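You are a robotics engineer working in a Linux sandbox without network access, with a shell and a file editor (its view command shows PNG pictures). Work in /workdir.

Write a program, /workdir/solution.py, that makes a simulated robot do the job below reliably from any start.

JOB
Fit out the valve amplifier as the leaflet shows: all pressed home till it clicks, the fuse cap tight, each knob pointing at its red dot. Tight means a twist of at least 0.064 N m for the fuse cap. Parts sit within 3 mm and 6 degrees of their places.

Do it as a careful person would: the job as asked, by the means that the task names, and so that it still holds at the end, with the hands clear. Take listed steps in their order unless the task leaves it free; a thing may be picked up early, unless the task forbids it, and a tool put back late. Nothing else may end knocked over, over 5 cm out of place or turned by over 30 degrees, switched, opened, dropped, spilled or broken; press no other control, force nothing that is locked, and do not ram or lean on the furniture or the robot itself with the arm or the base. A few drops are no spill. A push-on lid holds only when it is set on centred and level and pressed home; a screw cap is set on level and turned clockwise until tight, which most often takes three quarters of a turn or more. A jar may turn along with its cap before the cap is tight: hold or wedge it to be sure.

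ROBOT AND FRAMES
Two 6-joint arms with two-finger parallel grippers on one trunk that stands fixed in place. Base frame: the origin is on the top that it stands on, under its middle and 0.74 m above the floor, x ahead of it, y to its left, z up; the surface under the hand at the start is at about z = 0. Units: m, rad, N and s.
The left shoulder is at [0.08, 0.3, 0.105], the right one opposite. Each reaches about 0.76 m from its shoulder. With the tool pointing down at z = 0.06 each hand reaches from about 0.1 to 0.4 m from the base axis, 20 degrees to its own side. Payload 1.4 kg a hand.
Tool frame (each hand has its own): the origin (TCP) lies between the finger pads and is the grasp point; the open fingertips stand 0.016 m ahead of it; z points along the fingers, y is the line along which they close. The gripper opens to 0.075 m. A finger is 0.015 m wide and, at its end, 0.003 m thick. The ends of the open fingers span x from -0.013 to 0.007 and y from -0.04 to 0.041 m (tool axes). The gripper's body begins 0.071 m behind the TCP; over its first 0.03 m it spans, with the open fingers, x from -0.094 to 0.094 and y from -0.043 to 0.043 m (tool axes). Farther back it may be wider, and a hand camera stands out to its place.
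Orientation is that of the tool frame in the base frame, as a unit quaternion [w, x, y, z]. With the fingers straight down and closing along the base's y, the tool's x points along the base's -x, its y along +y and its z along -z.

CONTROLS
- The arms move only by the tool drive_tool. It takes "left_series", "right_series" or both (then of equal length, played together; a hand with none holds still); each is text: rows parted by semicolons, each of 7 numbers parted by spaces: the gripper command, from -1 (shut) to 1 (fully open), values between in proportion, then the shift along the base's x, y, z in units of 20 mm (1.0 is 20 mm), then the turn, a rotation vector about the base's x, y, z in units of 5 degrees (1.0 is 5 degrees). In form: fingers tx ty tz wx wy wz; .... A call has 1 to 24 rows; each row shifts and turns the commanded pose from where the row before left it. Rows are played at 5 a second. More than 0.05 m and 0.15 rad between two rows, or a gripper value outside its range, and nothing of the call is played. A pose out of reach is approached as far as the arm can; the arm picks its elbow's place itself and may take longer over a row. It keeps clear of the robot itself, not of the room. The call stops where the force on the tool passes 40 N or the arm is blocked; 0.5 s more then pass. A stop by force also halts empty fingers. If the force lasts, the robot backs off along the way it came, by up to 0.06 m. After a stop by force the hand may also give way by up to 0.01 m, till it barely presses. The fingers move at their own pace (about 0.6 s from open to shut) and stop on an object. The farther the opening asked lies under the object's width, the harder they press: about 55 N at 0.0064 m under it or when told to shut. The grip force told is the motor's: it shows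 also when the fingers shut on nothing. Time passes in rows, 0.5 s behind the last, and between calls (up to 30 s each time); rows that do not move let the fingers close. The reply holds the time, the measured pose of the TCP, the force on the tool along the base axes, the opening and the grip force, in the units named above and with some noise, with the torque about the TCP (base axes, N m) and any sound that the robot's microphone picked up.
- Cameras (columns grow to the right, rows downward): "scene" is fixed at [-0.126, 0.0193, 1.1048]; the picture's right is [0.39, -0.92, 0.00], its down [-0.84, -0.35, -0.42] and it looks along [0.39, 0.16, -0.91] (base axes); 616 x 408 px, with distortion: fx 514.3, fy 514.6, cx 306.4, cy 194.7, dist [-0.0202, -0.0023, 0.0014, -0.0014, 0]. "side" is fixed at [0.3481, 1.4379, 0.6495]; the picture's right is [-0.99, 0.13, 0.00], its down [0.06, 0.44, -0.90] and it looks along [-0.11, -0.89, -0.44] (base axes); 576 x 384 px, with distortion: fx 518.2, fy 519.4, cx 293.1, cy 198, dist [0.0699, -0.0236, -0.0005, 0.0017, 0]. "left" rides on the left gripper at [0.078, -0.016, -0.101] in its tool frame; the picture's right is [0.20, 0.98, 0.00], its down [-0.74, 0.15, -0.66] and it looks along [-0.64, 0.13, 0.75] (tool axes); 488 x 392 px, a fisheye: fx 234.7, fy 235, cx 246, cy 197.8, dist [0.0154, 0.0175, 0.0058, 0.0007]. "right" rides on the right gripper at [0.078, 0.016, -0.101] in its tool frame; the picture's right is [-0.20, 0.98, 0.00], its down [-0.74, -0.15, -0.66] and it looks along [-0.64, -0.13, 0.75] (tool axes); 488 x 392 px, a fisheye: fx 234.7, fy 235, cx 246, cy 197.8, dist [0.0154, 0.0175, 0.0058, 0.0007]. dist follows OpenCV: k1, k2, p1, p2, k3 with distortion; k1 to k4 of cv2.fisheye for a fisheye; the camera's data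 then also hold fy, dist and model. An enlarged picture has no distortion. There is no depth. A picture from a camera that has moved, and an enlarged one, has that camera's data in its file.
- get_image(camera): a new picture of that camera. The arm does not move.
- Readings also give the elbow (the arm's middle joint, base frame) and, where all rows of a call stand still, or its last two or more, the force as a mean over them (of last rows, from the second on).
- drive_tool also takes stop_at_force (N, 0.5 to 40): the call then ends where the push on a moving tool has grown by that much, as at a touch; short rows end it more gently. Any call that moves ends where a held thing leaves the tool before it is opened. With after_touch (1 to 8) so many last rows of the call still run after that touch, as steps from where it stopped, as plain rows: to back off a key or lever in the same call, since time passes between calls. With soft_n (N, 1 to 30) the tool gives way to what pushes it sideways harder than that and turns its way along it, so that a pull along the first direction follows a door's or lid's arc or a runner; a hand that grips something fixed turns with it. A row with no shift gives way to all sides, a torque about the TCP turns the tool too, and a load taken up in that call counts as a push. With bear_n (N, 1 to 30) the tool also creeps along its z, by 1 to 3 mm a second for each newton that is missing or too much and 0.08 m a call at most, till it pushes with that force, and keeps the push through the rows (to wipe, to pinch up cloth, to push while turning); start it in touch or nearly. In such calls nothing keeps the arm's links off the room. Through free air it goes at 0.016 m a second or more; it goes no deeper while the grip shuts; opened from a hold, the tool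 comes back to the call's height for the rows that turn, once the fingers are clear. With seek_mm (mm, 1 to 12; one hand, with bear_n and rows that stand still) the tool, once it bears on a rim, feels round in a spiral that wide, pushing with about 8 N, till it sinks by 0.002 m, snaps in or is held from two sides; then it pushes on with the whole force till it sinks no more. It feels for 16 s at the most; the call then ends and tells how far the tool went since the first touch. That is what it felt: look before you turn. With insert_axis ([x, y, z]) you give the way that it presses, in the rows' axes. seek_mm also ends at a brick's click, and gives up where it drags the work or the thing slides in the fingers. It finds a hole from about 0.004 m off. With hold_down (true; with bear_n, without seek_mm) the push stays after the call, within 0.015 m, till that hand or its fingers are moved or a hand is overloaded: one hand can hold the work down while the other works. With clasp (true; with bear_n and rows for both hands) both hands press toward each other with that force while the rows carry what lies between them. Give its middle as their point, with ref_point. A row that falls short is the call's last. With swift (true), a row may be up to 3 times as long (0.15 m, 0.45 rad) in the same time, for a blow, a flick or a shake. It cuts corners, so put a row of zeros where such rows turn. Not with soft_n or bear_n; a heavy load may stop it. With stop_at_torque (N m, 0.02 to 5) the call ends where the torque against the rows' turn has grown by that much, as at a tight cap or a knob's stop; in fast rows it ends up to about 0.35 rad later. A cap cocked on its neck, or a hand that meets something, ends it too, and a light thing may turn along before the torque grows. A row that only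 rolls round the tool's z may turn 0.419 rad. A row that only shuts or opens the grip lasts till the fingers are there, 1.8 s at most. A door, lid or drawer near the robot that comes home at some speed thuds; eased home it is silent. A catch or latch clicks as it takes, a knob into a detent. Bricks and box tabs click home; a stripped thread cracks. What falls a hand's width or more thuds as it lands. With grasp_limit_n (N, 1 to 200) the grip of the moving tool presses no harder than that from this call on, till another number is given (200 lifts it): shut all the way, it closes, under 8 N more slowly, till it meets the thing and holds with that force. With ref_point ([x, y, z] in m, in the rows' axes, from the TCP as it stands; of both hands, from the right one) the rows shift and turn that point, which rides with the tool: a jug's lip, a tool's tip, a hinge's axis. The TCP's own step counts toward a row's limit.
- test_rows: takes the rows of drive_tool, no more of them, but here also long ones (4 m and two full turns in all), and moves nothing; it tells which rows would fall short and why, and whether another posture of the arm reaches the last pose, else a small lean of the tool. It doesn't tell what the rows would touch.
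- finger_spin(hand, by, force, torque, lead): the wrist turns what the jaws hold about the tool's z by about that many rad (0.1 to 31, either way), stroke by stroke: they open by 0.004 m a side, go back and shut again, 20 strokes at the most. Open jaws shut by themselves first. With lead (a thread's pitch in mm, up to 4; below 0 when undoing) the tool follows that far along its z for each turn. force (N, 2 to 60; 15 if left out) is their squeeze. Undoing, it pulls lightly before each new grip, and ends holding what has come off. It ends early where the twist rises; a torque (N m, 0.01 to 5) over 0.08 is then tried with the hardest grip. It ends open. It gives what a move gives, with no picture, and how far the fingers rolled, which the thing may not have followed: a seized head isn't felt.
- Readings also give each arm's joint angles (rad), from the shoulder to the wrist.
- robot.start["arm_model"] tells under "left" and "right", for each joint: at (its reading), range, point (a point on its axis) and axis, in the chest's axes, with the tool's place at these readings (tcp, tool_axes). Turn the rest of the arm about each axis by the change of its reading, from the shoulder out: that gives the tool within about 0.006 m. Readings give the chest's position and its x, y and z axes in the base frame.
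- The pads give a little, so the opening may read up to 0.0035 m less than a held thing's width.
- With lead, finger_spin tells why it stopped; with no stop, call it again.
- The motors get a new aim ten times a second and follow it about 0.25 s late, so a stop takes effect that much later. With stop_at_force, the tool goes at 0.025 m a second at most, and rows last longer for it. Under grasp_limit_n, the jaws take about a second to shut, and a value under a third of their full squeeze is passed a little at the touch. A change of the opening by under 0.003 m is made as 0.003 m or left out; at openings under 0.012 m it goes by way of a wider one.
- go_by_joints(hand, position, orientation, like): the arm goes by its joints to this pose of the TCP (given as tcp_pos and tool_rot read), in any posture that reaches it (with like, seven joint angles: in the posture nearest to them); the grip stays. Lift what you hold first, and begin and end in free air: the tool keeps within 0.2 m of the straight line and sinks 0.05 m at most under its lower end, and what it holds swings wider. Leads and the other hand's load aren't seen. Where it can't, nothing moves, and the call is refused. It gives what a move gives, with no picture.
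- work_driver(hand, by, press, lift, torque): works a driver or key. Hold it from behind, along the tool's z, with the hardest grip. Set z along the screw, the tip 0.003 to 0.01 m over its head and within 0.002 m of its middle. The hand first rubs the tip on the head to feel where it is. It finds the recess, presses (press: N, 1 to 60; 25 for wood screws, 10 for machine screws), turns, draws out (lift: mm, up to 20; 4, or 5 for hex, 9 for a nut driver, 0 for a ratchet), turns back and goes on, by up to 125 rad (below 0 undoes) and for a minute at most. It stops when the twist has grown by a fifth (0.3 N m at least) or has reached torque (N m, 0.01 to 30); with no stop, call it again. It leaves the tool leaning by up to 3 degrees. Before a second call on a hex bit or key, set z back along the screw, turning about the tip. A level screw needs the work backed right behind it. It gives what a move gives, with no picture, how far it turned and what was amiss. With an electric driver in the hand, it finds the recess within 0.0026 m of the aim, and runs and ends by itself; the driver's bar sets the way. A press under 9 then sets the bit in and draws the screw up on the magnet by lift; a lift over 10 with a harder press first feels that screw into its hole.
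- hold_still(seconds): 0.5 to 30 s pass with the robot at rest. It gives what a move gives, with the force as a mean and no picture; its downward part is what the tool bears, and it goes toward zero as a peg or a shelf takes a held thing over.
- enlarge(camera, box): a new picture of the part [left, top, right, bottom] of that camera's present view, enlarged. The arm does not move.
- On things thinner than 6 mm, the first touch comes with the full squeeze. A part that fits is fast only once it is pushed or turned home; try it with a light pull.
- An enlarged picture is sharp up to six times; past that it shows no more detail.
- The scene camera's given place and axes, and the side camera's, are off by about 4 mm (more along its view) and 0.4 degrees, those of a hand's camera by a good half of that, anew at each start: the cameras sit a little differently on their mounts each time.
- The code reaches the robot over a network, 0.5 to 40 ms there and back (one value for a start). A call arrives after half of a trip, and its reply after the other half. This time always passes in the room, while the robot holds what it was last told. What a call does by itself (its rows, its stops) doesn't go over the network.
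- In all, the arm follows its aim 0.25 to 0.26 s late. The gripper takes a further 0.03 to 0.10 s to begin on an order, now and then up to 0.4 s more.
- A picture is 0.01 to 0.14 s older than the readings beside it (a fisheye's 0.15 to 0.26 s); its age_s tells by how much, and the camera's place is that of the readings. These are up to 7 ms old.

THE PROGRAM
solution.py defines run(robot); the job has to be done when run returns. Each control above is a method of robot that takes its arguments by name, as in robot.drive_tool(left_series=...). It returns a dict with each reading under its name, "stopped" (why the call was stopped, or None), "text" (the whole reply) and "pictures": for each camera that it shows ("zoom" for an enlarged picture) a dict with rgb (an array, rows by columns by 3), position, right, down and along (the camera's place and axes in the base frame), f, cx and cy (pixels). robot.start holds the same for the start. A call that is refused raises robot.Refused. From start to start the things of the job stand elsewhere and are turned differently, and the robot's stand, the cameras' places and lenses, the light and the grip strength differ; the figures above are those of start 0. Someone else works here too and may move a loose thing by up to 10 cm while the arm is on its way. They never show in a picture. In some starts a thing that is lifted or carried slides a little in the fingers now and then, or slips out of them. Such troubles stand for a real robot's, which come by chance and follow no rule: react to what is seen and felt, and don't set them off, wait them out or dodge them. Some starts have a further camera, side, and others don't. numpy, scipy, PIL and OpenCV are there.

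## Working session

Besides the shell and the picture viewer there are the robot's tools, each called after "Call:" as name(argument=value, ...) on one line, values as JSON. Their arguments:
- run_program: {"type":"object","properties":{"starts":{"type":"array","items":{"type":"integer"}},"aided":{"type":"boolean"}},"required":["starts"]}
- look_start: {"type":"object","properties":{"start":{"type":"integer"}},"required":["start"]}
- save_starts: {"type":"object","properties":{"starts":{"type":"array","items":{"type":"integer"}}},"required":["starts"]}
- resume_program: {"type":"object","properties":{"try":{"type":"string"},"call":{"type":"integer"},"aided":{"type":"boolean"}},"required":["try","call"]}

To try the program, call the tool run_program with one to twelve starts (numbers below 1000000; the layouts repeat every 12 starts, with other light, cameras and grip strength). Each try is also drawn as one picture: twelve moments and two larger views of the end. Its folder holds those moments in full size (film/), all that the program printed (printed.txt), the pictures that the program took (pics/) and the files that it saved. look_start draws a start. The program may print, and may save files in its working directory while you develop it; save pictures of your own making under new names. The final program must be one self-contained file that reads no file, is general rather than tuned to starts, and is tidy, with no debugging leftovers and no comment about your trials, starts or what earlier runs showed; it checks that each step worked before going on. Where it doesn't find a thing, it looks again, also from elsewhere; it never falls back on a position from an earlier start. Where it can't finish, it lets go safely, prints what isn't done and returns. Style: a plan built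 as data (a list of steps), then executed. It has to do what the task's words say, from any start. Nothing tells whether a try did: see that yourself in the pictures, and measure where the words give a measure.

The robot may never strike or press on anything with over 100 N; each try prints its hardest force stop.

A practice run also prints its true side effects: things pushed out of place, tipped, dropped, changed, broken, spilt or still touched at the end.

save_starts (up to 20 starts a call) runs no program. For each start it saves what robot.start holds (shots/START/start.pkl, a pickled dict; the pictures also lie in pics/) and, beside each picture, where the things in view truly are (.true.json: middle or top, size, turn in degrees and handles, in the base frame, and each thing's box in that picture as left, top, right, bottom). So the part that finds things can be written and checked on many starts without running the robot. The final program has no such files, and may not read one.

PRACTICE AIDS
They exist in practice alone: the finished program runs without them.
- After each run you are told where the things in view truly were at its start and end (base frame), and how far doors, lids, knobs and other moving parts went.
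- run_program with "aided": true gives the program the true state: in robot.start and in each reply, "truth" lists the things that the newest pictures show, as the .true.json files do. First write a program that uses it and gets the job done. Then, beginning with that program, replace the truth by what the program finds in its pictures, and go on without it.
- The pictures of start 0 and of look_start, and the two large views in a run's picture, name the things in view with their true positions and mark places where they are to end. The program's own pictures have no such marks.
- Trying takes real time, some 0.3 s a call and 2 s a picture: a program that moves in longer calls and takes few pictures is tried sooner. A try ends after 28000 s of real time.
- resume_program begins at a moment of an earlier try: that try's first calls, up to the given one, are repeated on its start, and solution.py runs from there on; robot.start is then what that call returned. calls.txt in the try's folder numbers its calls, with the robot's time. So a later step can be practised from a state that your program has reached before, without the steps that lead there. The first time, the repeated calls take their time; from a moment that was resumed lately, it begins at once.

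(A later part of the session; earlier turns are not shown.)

View /tmp/a.png

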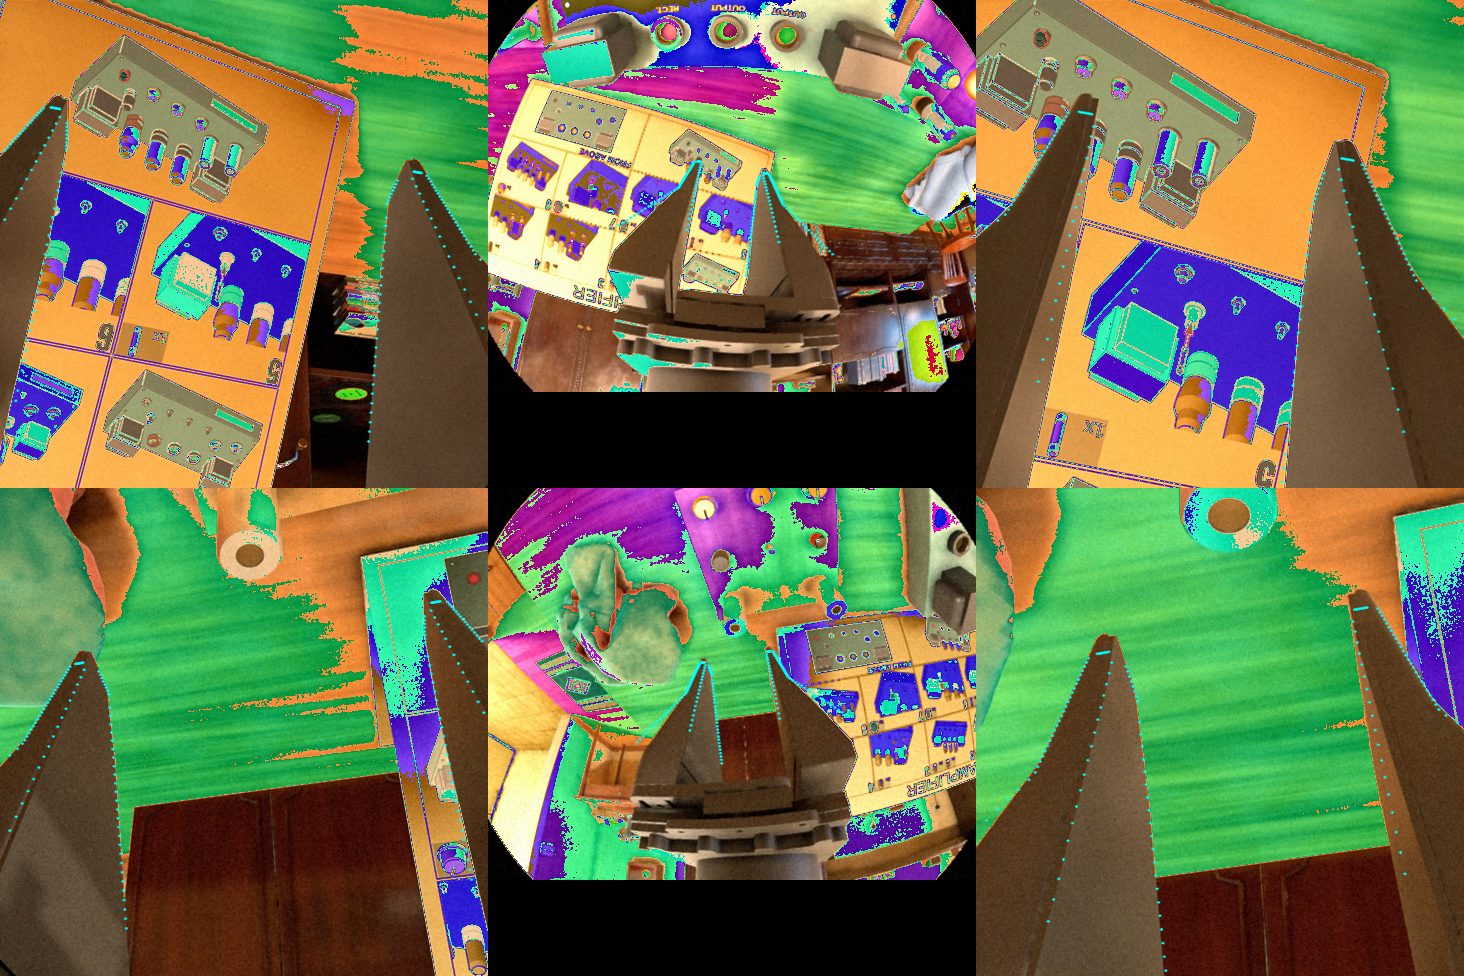

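```bash
cd /workdir && ls -la . src dev runs | head -120 && cat src/a_geometry.py src/b_shape.py
```

```text
.:
total 40
drwxr-xr-x  8 agent agent 4096 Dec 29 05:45 .
drwxr-xr-x 22 root  root  4096 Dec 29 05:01 ..
drwxr-xr-x  2 agent agent 4096 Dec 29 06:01 dev
drwxr-xr-x  2 agent agent 4096 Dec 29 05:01 pics
drwxr-xr-x 14 agent agent 4096 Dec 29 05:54 runs
drwxr-xr-x 29 agent agent 4096 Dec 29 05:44 shots
-rw-r--r--  1 agent agent 6663 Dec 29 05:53 solution.py
drwxr-xr-x  2 agent agent 4096 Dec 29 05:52 src
drwxr-xr-x  3 agent agent 4096 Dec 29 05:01 start0

dev:
total 76
drwxr-xr-x 2 agent agent 4096 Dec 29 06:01 .
drwxr-xr-x 8 agent agent 4096 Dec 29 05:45 ..
-rw-r--r-- 1 agent agent 2260 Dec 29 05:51 ba.py
-rw-r--r-- 1 agent agent 4195 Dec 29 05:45 base0.py
-rw-r--r-- 1 agent agent 1067 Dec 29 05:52 cal_c.py
-rw-r--r-- 1 agent agent 3522 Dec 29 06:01 cal_f.py
-rw-r--r-- 1 agent agent 2833 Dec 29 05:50 cal_models.py
-rw-r--r-- 1 agent agent 3537 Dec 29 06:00 cal_p2.py
-rw-r--r-- 1 agent agent 2423 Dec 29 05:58 cal_parts.py
-rw-r--r-- 1 agent agent 2550 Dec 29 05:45 e1.py
-rw-r--r-- 1 agent agent 2468 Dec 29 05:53 e2.py
-rw-r--r-- 1 agent agent  947 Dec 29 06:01 fing0.py
-rw-r--r-- 1 agent agent  785 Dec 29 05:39 kin0.py
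-rw-r--r-- 1 agent agent  623 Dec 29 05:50 lib.py
-rw-r--r-- 1 agent agent  603 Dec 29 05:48 mont.py
-rw-r--r-- 1 agent agent 1180 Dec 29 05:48 ortho.py
-rw-r--r-- 1 agent agent 1889 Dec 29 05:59 sideview.py
-rw-r--r-- 1 agent agent  245 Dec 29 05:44 truth.py

runs:
total 56
drwxr-xr-x 14 agent agent 4096 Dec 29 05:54 .
drwxr-xr-x  8 agent agent 4096 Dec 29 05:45 ..
drwxr-xr-x  4 agent agent 4096 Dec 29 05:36 002_start0
drwxr-xr-x  4 agent agent 4096 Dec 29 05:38 003_start0
drwxr-xr-x  4 agent agent 4096 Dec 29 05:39 004_start2
drwxr-xr-x  4 agent agent 4096 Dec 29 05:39 004_start7
drwxr-xr-x  4 agent agent 4096 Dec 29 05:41 005_start2
drwxr-xr-x  4 agent agent 4096 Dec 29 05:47 007_start2
drwxr-xr-x  4 agent agent 4096 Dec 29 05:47 007_start5
drwxr-xr-x  4 agent agent 4096 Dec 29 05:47 007_start7
drwxr-xr-x  4 agent agent 4096 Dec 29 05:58 008_start18
drwxr-xr-x  4 agent agent 4096 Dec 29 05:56 008_start4
drwxr-xr-x  4 agent agent 4096 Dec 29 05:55 008_start8
drwxr-xr-x  4 agent agent 4096 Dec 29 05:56 008_start9

src:
total 32
drwxr-xr-x 2 agent agent 4096 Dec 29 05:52 .
drwxr-xr-x 8 agent agent 4096 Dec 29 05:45 ..
-rw-r--r-- 1 agent agent 2160 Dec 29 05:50 a_geometry.py
-rw-r--r-- 1 agent agent 6088 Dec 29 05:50 b_shape.py
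-rw-r--r-- 1 agent agent 9098 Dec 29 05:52 c_vision.py
import itertools
from collections import namedtuple

import cv2
import numpy as np
from scipy.optimize import least_squares
from scipy.spatial import ConvexHull
from scipy.spatial.transform import Rotation

MM = 0.001
DEG = np.pi / 180
UP = np.array([0.0, 0.0, 1.0])


# ---------------------------------------------------------------- geometry

def turn(axis, angle):
    """Rotation matrix (or a stack of them) about a coordinate axis."""
    c, s = np.cos(angle), np.sin(angle)
    i, j = (axis + 1) % 3, (axis + 2) % 3
    R = np.zeros(np.shape(angle) + (3, 3))
    R[..., axis, axis] = 1
    R[..., i, i], R[..., j, j], R[..., j, i], R[..., i, j] = c, c, s, -s
    return R


def frame(R=np.eye(3), p=(0, 0, 0)):
    T = np.zeros(np.broadcast_shapes(np.shape(R)[:-2], np.shape(p)[:-1]) + (4, 4))
    T[..., :3, :3], T[..., :3, 3], T[..., 3, 3] = R, p, 1
    return T


def shift(x, y, z):
    return frame(p=(x, y, z))


def flat(x, y, yaw, z=0.0):
    return frame(turn(2, yaw), (x, y, z))


def inv(T):
    return frame(T[:3, :3].T, -T[:3, :3].T @ T[:3, 3])


def apply(T, points):
    return np.asarray(points) @ T[:3, :3].T + T[:3, 3]


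def rotvec(R):
    return Rotation.from_matrix(R).as_rotvec()


def rotmat(v):
    return Rotation.from_rotvec(v).as_matrix()


def nudge(d):
    """The small motion (shift, rotation vector) as a frame."""
    return frame(rotmat(d[3:6]), d[:3])


def twist(T):
    return np.r_[T[:3, 3], rotvec(T[:3, :3])]


def yaw_of(T):
    return np.arctan2(T[1, 0], T[0, 0])


def tilt_of(T):
    return np.arccos(np.clip(T[2, 2], -1, 1))


def wrap(angle):
    return (angle + np.pi) % (2 * np.pi) - np.pi


def norm(v):
    return np.linalg.norm(v, axis=-1)


def unit(v):
    return v / (norm(v)[..., None] + 1e-12)


def swing(a, b):
    """The least rotation that takes direction a to direction b."""
    axis = np.cross(a, b)
    return rotmat(unit(axis) * np.arctan2(norm(axis), a @ b))


def carry_spread(T):
    """Maps a small motion given in frame T to the same motion in T's parent."""
    R, A = T[:3, :3], np.zeros((6, 6))
    A[:3, :3] = A[3:, 3:] = R
    A[:3, 3:] = np.cross(T[:3, 3], R.T).T
    return A


# ---------------------------------------------------------------- shapes

class Shape:
    """A rigid thing: the edges that it shows and the solids that hide others. Built in mm."""

    def __init__(self):
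        self.creases = np.zeros((0, 4, 3))
        self.convex = np.zeros(0, bool)
        self.walls = np.zeros((0, 6))
        self.tubes = np.zeros((0, 6))
        self.hulls = []

    def crease(self, points, tangents, face_a, face_b, convex=True):
        new = np.stack(np.broadcast_arrays(points * MM, tangents, face_a, face_b), 1)
        self.creases = np.concatenate([self.creases, new])
        self.convex = np.r_[self.convex, np.full(len(new), convex)]
        return self

    def ring(self, x, y, r, z, face_a=(0, 1), face_b=(0, 1), convex=True):
        """A level circle between two faces, whose normals are given as (outward, upward)."""
        count = 24 if r < 6.1 else 48
        a = (np.arange(count) + 0.5) * 2 * np.pi / count
        out = np.c_[np.cos(a), np.sin(a), 0 * a]
        return self.crease(out * r + (x, y, z), np.cross(UP, out), out * face_a[0] + UP * face_a[1],
                           out * face_b[0] + UP * face_b[1], convex)

    def line(self, a, b, face_a=UP, face_b=UP, convex=True, step=4.0):
        a, b = np.array(a, float), np.array(b, float)
        count = max(2, round(norm(b - a) / step))
        along = (np.arange(count)[:, None] + 0.5) / count
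        return self.crease(a + (b - a) * along, unit(b - a), np.array(face_a), np.array(face_b), convex)

    def lathe(self, x, y, profile, smooth=(), solid=True):
        """A turned body. The profile (r, z) runs up the outside, over the top and down any bore."""
        profile = np.array(profile, float)
        steps = unit(np.diff(profile, axis=0))
        faces = np.c_[steps[:, 1], -steps[:, 0]]
        for k, (r, z) in enumerate(profile):
            if r > 0 and k not in smooth:
                a, b = faces[max(k - 1, 0)], faces[min(k, len(faces) - 1)]
                self.ring(x, y, r, z, a, b, a[0] * b[1] - a[1] * b[0] >= 0)
        bores = [(min(p[1], q[1]), p[0]) for p, q in zip(profile, profile[1:]) if q[1] < p[1]]
        bore = max([r for _, r in bores], default=-1)
        for p, q, face in zip(profile, profile[1:], faces):
            if q[1] > p[1]:
                count = max(1, round(norm(q - p) / 1.7))
                at = p + (q - p) * (np.arange(count)[:, None] + 0.5) / count
                new = np.c_[np.tile((x, y), (count, 1)) * MM, at * MM, np.tile(face, (count, 1))]
                self.walls = np.r_[self.walls, new]
                if solid:
                    self.tubes = np.r_[self.tubes, np.array([[x, y, p[1], q[1], bore, min(p[0], q[0])]]) * MM]
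        return self

    def hull(self, corners):
        self.hulls.append(np.unique(ConvexHull(np.array(corners) * MM).equations.round(9), axis=0))
        return self

    def prism(self, outline, z0, z1, step=4.0, foot=True, solid=True):
        """An upright body over a convex outline that runs anticlockwise."""
        outline = np.array(outline, float)
        sides = np.cross(unit(np.c_[np.roll(outline, -1, 0) - outline, np.zeros(len(outline))]), UP)
        for k, (a, b) in enumerate(zip(outline, np.roll(outline, -1, 0))):
            self.line((*a, z1), (*b, z1), UP, sides[k], step=step)
            if foot:
                self.line((*a, z0), (*b, z0), sides[k], sides[k], step=step)
                self.line((*a, z0), (*a, z1), sides[k - 1], sides[k], step=step)
        return self.hull([(*p, z) for p in outline for z in (z0, z1)]) if solid else self

    def edges(self, eye):
        """Edge points and tangents as seen from eye, and which of them face it."""
        points, tangents, face_a, face_b = self.creases.transpose(1, 0, 2)
        ray = unit(eye - points)
        a, b = (ray * face_a).sum(1) > 0.03, (ray * face_b).sum(1) > 0.03
        found = [(points, tangents, np.where(self.convex, a | b, a & b))]
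        x, y, r, z, out, up = self.walls.T
        cosine = (r - up * (eye[2] - z) / out) / np.hypot(eye[0] - x, eye[1] - y)
        for side in (-1, 1):
            angle = np.arctan2(eye[1] - y, eye[0] - x) + side * np.arccos(np.clip(cosine, -1, 1))
            c, s = np.cos(angle), np.sin(angle)
            points = np.c_[x + r * c, y + r * s, z]
            found.append((points, unit(np.cross(np.c_[out * c, out * s, up], points - eye)), abs(cosine) < 0.97))
        return [np.concatenate(column) for column in zip(*found)]

    def hides(self, points, eye, margin=-0.15 * MM):
        """Which points this shape, grown by margin, hides from eye."""
        ray = eye - points
        hidden = np.zeros(len(points), bool)
        if len(self.tubes):
            x, y, z0, z1, inner, outer = self.tubes.T[:, :, None]
            rise = np.where(abs(ray[:, 2]) < 1e-9, 1e-9, ray[:, 2])
            ta, tb = (z0 - margin - points[:, 2]) / rise, (z1 + margin - points[:, 2]) / rise
            first, last = np.maximum(np.minimum(ta, tb), 0), np.minimum(np.maximum(ta, tb), 1)
            dx, dy = points[:, 0] - x, points[:, 1] - y
            nearest = -(dx * ray[:, 0] + dy * ray[:, 1]) / (ray[:, 0] ** 2 + ray[:, 1] ** 2 + 1e-12)
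            near, start, end = (np.hypot(dx + t * ray[:, 0], dy + t * ray[:, 1])
                                for t in (np.clip(nearest, first, last), first, last))
            hidden |= ((last > first) & (near < outer + margin) & (np.maximum(start, end) > inner - margin)).any(0)
        for planes in self.hulls:
            gap = points @ planes[:, :3].T + planes[:, 3] - margin
            rate = ray @ planes[:, :3].T
            t = -gap / np.where(abs(rate) < 1e-12, 1e-12, rate)
            enter = np.where(rate <= -1e-12, t, 0).max(1).clip(0)
            hidden |= np.where(rate > -1e-12, t, 1).min(1).clip(None, 1) > enter
        return hidden


def rectangle(x0, x1, y0, y1):
    return [(x0, y0), (x1, y0), (x1, y1), (x0, y1)]


def polygon(x, y, r, corners, start):
    return [(x + r * np.cos(a), y + r * np.sin(a)) for a in start + np.arange(corners) * 2 * np.pi / corners]
```

```bash
cd /workdir && cat src/c_vision.py && cat dev/base0.py
```

```text
# ---------------------------------------------------------------- pictures and edge fitting

class Picture:
    """A picture with its lens. Points are given in the camera's own frame."""

    def __init__(self, data):
        self.data, self.rgb = data, data["rgb"]
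        self.height, self.width = self.rgb.shape[:2]
        self.fisheye = data.get("model") == "fisheye"
        axes = Rotation.from_matrix(np.c_[data["right"], data["down"], data["along"]]).as_matrix()
        self.pose = frame(axes, data["position"])
        red, green, blue = cv2.split(np.log(cv2.GaussianBlur(self.rgb.astype(np.float32), (0, 0), 0.6) + 25))
        chroma = [cv2.GaussianBlur(c, (0, 0), 0.7) for c in (2.0 * (red - green), 1.2 * (green - blue))]
        self.tones = cv2.merge([0.3 * red + 0.5 * green + 0.2 * blue] + chroma)

    def project(self, points):
        x, y, z = np.moveaxis(np.asarray(points), -1, 0)
        lens = self.data
        if self.fisheye:
            r = np.hypot(x, y) + 1e-12
            angle = np.arctan2(r, z)
            scale = angle * np.polyval([*lens["dist"][::-1], 1], angle ** 2) / r
            x, y = x * scale, y * scale
        else:
            x, y = x / np.maximum(z, 1e-4), y / np.maximum(z, 1e-4)
            if "dist" in lens:
                k1, k2, p1, p2, k3 = lens["dist"]
                r = np.minimum(x * x + y * y, 1.5)
                gain = np.polyval([k3, k2, k1, 1], r)
                x, y = (x * gain + 2 * p1 * x * y + p2 * (r + 2 * x * x),
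                        y * gain + 2 * p2 * x * y + p1 * (r + 2 * y * y))
        return np.stack([lens["cx"] + lens["f"] * x, lens["cy"] + lens.get("fy", lens["f"]) * y], -1) + PIXEL_ORIGIN

    def inside(self, pixels, border=3):
        u, v = np.moveaxis(pixels, -1, 0)
        good = (u > border) & (u < self.width - 1 - border) & (v > border) & (v < self.height - 1 - border)
        if self.fisheye:
            good &= np.hypot(u - self.data["cx"], v - self.data["cy"]) < 0.515 * self.width - border
        return good

    def sample(self, pixels, image=None):
        pixels = pixels.astype(np.float32)
        return cv2.remap(self.tones if image is None else image, pixels[..., 0], pixels[..., 1],
                         cv2.INTER_LINEAR, borderMode=cv2.BORDER_REPLICATE)

    def contrast(self, pixels, normals, offsets):
        """How much the picture changes across each edge, at each offset along its normal."""
        tangents = normals[:, ::-1] * (1, -1)
        at = pixels[:, None] + normals[:, None] * offsets[:, None]
        across = sum(self.sample(at + (0.75 * normals + k * tangents)[:, None])
                     - self.sample(at + (k * tangents - 0.75 * normals)[:, None]) for k in (-1.3, 0, 1.3))
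        return norm(across) / 3 * self.inside(at)


PIXEL_ORIGIN = -0.5
Edges = namedtuple("Edges", "picture index points pixels normals slope")
Fit = namedtuple("Fit", "pose spread share count")


def visible_edges(picture, shape, pose, covers=()):
    """The shape's edges in a picture, with how far each moves (px) as the shape moves in its own frame."""
    eye = inv(pose)[:3, 3]
    points, tangents, facing = shape.edges(eye)
    placed = apply(pose, points)
    index = np.flatnonzero(facing & picture.inside(picture.project(placed)) & (placed[:, 2] > 0.01))
    index = index[~shape.hides(points[index], eye)]
    for cover, cover_pose, margin in covers:
        back = inv(cover_pose)
        index = index[~cover.hides(apply(back, placed[index]), back[:3, 3], margin)]
    points, placed = points[index], placed[index]
    pixels = picture.project(placed)
    moves = np.stack([picture.project(placed + 1e-5 * axis) - pixels for axis in pose[:3, :3].T], 1) / 1e-5
    normals = unit(np.einsum("nk,nkj->nj", tangents[index], moves))[:, ::-1] * (1, -1)
    slope = np.einsum("nkj,nj->nk", moves, normals)
    return Edges(picture, index, points, pixels, normals, np.c_[slope, np.cross(points, slope)])


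def edge_peaks(edges, reach, keep=4):
    """The strongest few changes along each edge's normal: their offsets and their clearness (0 to 1)."""
    offsets = np.arange(-reach - 1, reach + 1.01, 0.5)
    g = edges.picture.contrast(edges.pixels, edges.normals, offsets)
    left, mid, right = g[:, :-2], g[:, 1:-1], g[:, 2:]
    strength = np.where((mid > left) & (mid >= right) & (left > 0) & (right > 0), mid, 0)
    where = offsets[1:-1] + 0.25 * (right - left) / np.maximum(2 * mid - left - right, 1e-9)
    best = np.argsort(-strength, 1)[:, :keep]
    strength = np.take_along_axis(strength, best, 1)
    return np.take_along_axis(where, best, 1), strength ** 2 / (strength ** 2 + 0.07 ** 2)


def settle(pictures, shape, pose, prior, spread, covers, widths):
    """Pulls a pose onto the nearest edges, narrowing the search through the widths (px of a plain picture)."""
    trust = np.linalg.inv(spread)
    share, count, known = 0.0, 0, trust
    for width in widths:
        parts = []
        for picture in pictures:
            edges = visible_edges(picture, shape, pose, covers)
            if len(edges.index):
                zoom = 1.0 if "dist" in picture.data else np.sqrt(max(picture.data["f"] / 235, 1))
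                where, clear = edge_peaks(edges, np.ceil(2.5 * width * zoom + 1))
                parts.append((edges.slope / zoom, where / zoom, clear))
        if not parts:
            break
        slope, where, clear = (np.concatenate(column) for column in zip(*parts))
        off, step = twist(inv(prior) @ pose), np.zeros(6)
        for _ in range(4):
            miss = where - (slope @ step)[:, None]
            likely = clear * np.exp(-0.5 * (miss / width) ** 2)
            weight = likely / (likely.sum(1, keepdims=True) + 0.25) / (2.0 * width) ** 2
            known = trust + slope.T @ (slope * weight.sum(1)[:, None])
            step = np.linalg.solve(known, slope.T @ (weight * where).sum(1) - trust @ off)
        pose = pose @ nudge(step)
        share, count = likely.max(1).mean(), len(slope)
    return Fit(pose, np.linalg.inv(known), share, count)


def rough_poses(picture, shape, prior, spread, covers, keep):
    """Searches the poses that the spread allows and gives the few whose edges match best."""
    edges = visible_edges(picture, shape, prior, covers)
    if len(edges.index) < 12:
        return [prior]
    pick = np.linspace(0, len(edges.index) - 1, min(len(edges.index), 350)).astype(int)
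    root = np.linalg.cholesky(spread)
    _, size, ways = np.linalg.svd(edges.slope[pick] @ root / np.sqrt(len(pick)), full_matrices=False)
    grain = 1.3
    while np.prod(2 * np.floor(2.6 * size / grain) + 1) > 24000:
        grain *= 1.1
    if size[0] < 0.8:
        return [prior]
    grid = np.array(list(itertools.product(*[np.arange(-n, n + 1) * grain / max(s, 1e-9)
                                             for s, n in zip(size, np.floor(2.6 * size / grain))])))
    grid = grid[norm(grid) < 3.2]
    steps = grid @ ways @ root.T
    points, pixels, normals = edges.points[pick], edges.pixels[pick], edges.normals[pick]
    moves = np.stack([picture.project(apply(prior @ nudge(1e-4 * d), points)) - pixels for d in np.eye(6)]) / 1e-4
    way = np.round(np.arctan2(normals[:, 1], normals[:, 0]) / np.pi * 8).astype(int) % 8
    maps = np.pad(direction_maps(picture, grain), ((0, 0), (1, 1), (1, 1)))
    u = (pixels[:, 0] + 1.5 + steps @ moves[..., 0]).astype(int).clip(0, picture.width + 1)
    v = (pixels[:, 1] + 1.5 + steps @ moves[..., 1]).astype(int).clip(0, picture.height + 1)
    score = maps[way, v, u].mean(1) * (1 - 0.015 * (grid ** 2).sum(1))
    found = []
    for _ in range(keep):
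        best = np.argmax(score)
        found.append(prior @ nudge(steps[best]))
        score[norm((grid - grid[best]) * size) < 2.2 * grain] = -1
    return found


def direction_maps(picture, grain):
    """For eight directions, where the picture has an edge across that direction and not along it."""
    gx, gy = (cv2.Sobel(picture.tones, cv2.CV_32F, i, 1 - i, scale=0.19) for i in (1, 0))
    xx, xy, yy = (gx * gx).sum(2), (gx * gy).sum(2), (gy * gy).sum(2)
    valid = picture.inside(np.dstack(np.meshgrid(np.arange(picture.width), np.arange(picture.height))))
    maps = []
    for a in np.arange(8) * np.pi / 8:
        aligned = ((xx - yy) * np.cos(2 * a) + 2 * xy * np.sin(2 * a)) / (xx + yy + 0.07 ** 2)
        m = (valid * np.maximum(aligned, 0) ** 2).astype(np.float32)
        maps.append(cv2.GaussianBlur(m, (0, 0), 0.6 * grain) - 0.7 * cv2.GaussianBlur(m, (0, 0), 3 * grain + 2))
    return np.array(maps)


def fit_shape(pictures, shape, prior, spread, covers=(), keep=4):
    """The pose of a shape in the camera's frame. The spread is the prior's, in the shape's own frame."""
    starts = rough_poses(pictures[0], shape, prior, spread, covers, keep)
    tries = [settle(pictures[:1], shape, start, prior, spread, covers, (2.5, 1.6, 1.0, 0.8)) for start in starts]
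    most = max(t.count for t in tries) + 1
    best = max(tries, key=lambda t: t.share * np.sqrt(t.count / most))
    return settle(pictures, shape, best.pose, prior, spread, covers, (1.0, 0.7, 0.5, 0.5))


import numpy as np, cv2, pickle
from scipy.spatial.transform import Rotation
np.set_printoptions(precision=4,suppress=True,linewidth=170)

def turn(axis, a):
    return Rotation.from_rotvec(np.multiply.outer(a, np.eye(3)[axis])).as_matrix()
def frame(R=np.eye(3), p=(0,0,0)):
    T=np.eye(4); T[:3,:3]=R; T[:3,3]=p; return T
def inv(T):
    return frame(T[:3,:3].T, -T[:3,:3].T@T[:3,3])
def rotvec(R): return Rotation.from_matrix(R).as_rotvec()
def rotmat(v): return Rotation.from_rotvec(v).as_matrix()
def down(yaw, lean=0.0):
    """fingers down; camera looks along yaw; leaning toward yaw"""
    return turn(2,yaw)@turn(1,np.pi-lean)
LOW=np.array([-2.58,-1.536,0.3,-1.536,-1.536,-2.059]); HIGH=np.array([2.58,2.059,3.054,1.536,1.536,2.059])
TOOL=np.array([0.044,0,0.1664])
def chain(base,q):
    F=[frame(turn(2,q[0]),base)]
    for p,ax,a in (((0.02,0,0),1,q[1]),((0,0,0.264),1,q[2]),((-0.06,0,0.245),1,q[3]),((0,0,0.074),0,q[4]),((0,0,0),2,q[5])):
        F.append(F[-1]@frame(turn(ax,a),p))
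    F.append(F[-1]@frame(p=TOOL)); return F
def fk(base,q): return chain(base,q)[-1]
def ik(base,T):
    R=T[:3,:3]; W=T[:3,3]-R@TOOL-base
    pan=np.arctan2(W[1],W[0]); L=turn(2,-pan)@R
    q5=-np.arcsin(np.clip(L[1,2],-1,1)); th=np.arctan2(L[0,2],L[2,2])%(2*np.pi); q6=np.arctan2(L[1,0],L[1,1])
    r=np.hypot(W[0],W[1])-0.02-0.074*np.sin(th); z=W[2]-0.074*np.cos(th)
    a,b=0.264,np.hypot(0.06,0.245); c=(r*r+z*z-a*a-b*b)/(2*a*b)
    if abs(c)>1: return None
    e=np.arccos(c); q2=np.arctan2(r,z)-np.arctan2(b*np.sin(e),a+b*np.cos(e)); q3=e+np.arctan2(0.06,0.245)
    return np.array([pan,q2,q3,th-q2-q3,q5,q6])
def ok(q,m=0.02): return q is not None and np.all(q>LOW+m) and np.all(q<HIGH-m)
class Arm:
    def __init__(s,robot,side):
        s.robot=robot; s.side=side; s.sign=1 if side=='left' else -1
        s.base=np.array([0.06,0.3*s.sign,0.105]); s.grip=1.0; s.read(robot.start)
    def read(s,r):
        w,x,y,z=r[s.side+'_tool_rot']; s.T=frame(Rotation.from_quat([x,y,z,w]).as_matrix(),r[s.side+'_tcp_pos'])
        j=r[s.side+'_joint angles']; s.q=np.array([-s.sign*j[0],j[1],j[3],j[4],-s.sign*(j[5]-np.pi/2),-s.sign*j[6]])
        s.force=np.array(r[s.side+'_contact_force']); s.width=r[s.side+'_gripper_width']; s.last=r
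    def rows(s,rows,**k):
        txt=';'.join(' '.join(f'{v:.4f}' for v in (s.grip,*(np.array(r[:3])/0.02),*(np.degrees(r[3:])/5))) for r in rows)
        r=s.robot.drive_tool(**{s.side+'_series':txt},**k); s.read(r)
        ex=[l for l in r['text'].split('\n') if not l.startswith(('left_','right_','chest','time','left joints','right joints'))]
        if ex: print('   !',s.side,r['stopped'],ex)
        return r
    def follow(s,Ts,**k):
        rows=[np.r_[B[:3,3]-A[:3,3],rotvec(B[:3,:3]@A[:3,:3].T)] for A,B in zip([s.T]+Ts,Ts)]
        for i in range(0,len(rows),24):
            r=s.rows(rows[i:i+24],**k)
            if r['stopped']: break
        return r
    def line(s,T,step=0.02,**k):
        d=T[:3,3]-s.T[:3,3]; w=rotvec(T[:3,:3]@s.T[:3,:3].T)
        n=int(max(1,np.ceil(np.linalg.norm(d)/step),np.ceil(np.linalg.norm(w)/0.12)))
        return s.follow([frame(rotmat(w*i/n)@s.T[:3,:3],s.T[:3,3]+d*i/n) for i in range(1,n+1)],**k)
    def joints(s,*qs):
        Ts=[]; q0=ik(s.base,s.T)
        for q in qs:
            for n in range(1,200):
                S=[fk(s.base,q0+(q-q0)*i/n) for i in range(n+1)]
                if all(np.linalg.norm(A[:3,3]-B[:3,3])<0.035 and np.linalg.norm(rotvec(A[:3,:3]@B[:3,:3].T))<0.13 for A,B in zip(S,S[1:])): break
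            Ts+=S[1:]; q0=q
        return s.follow(Ts)
    def set_grip(s,w,**k):
        s.grip=float(np.clip(w/0.0375-1,-1,1)); return s.rows([np.zeros(6)]*2,**k)
def project(p,X):
    d=np.atleast_2d(X)-p['position']; x=d@p['right']; y=d@p['down']; z=d@p['along']
    if p.get('model')=='fisheye':
        r=np.hypot(x,y)+1e-12; t=np.arctan2(r,z); k=p['dist']; s=t*(1+k[0]*t**2+k[1]*t**4+k[2]*t**6+k[3]*t**8)/r; x,y=x*s,y*s
    else:
        x,y=x/z,y/z
        if 'dist' in p:
            k1,k2,p1,p2,k3=p['dist']; r=x*x+y*y; g=1+k1*r+k2*r*r+k3*r**3
            x,y=x*g+2*p1*x*y+p2*(r+2*x*x),y*g+p1*(r+2*y*y)+2*p2*x*y
    return np.c_[p['cx']+p['f']*x,p['cy']+p.get('fy',p['f'])*y]
```

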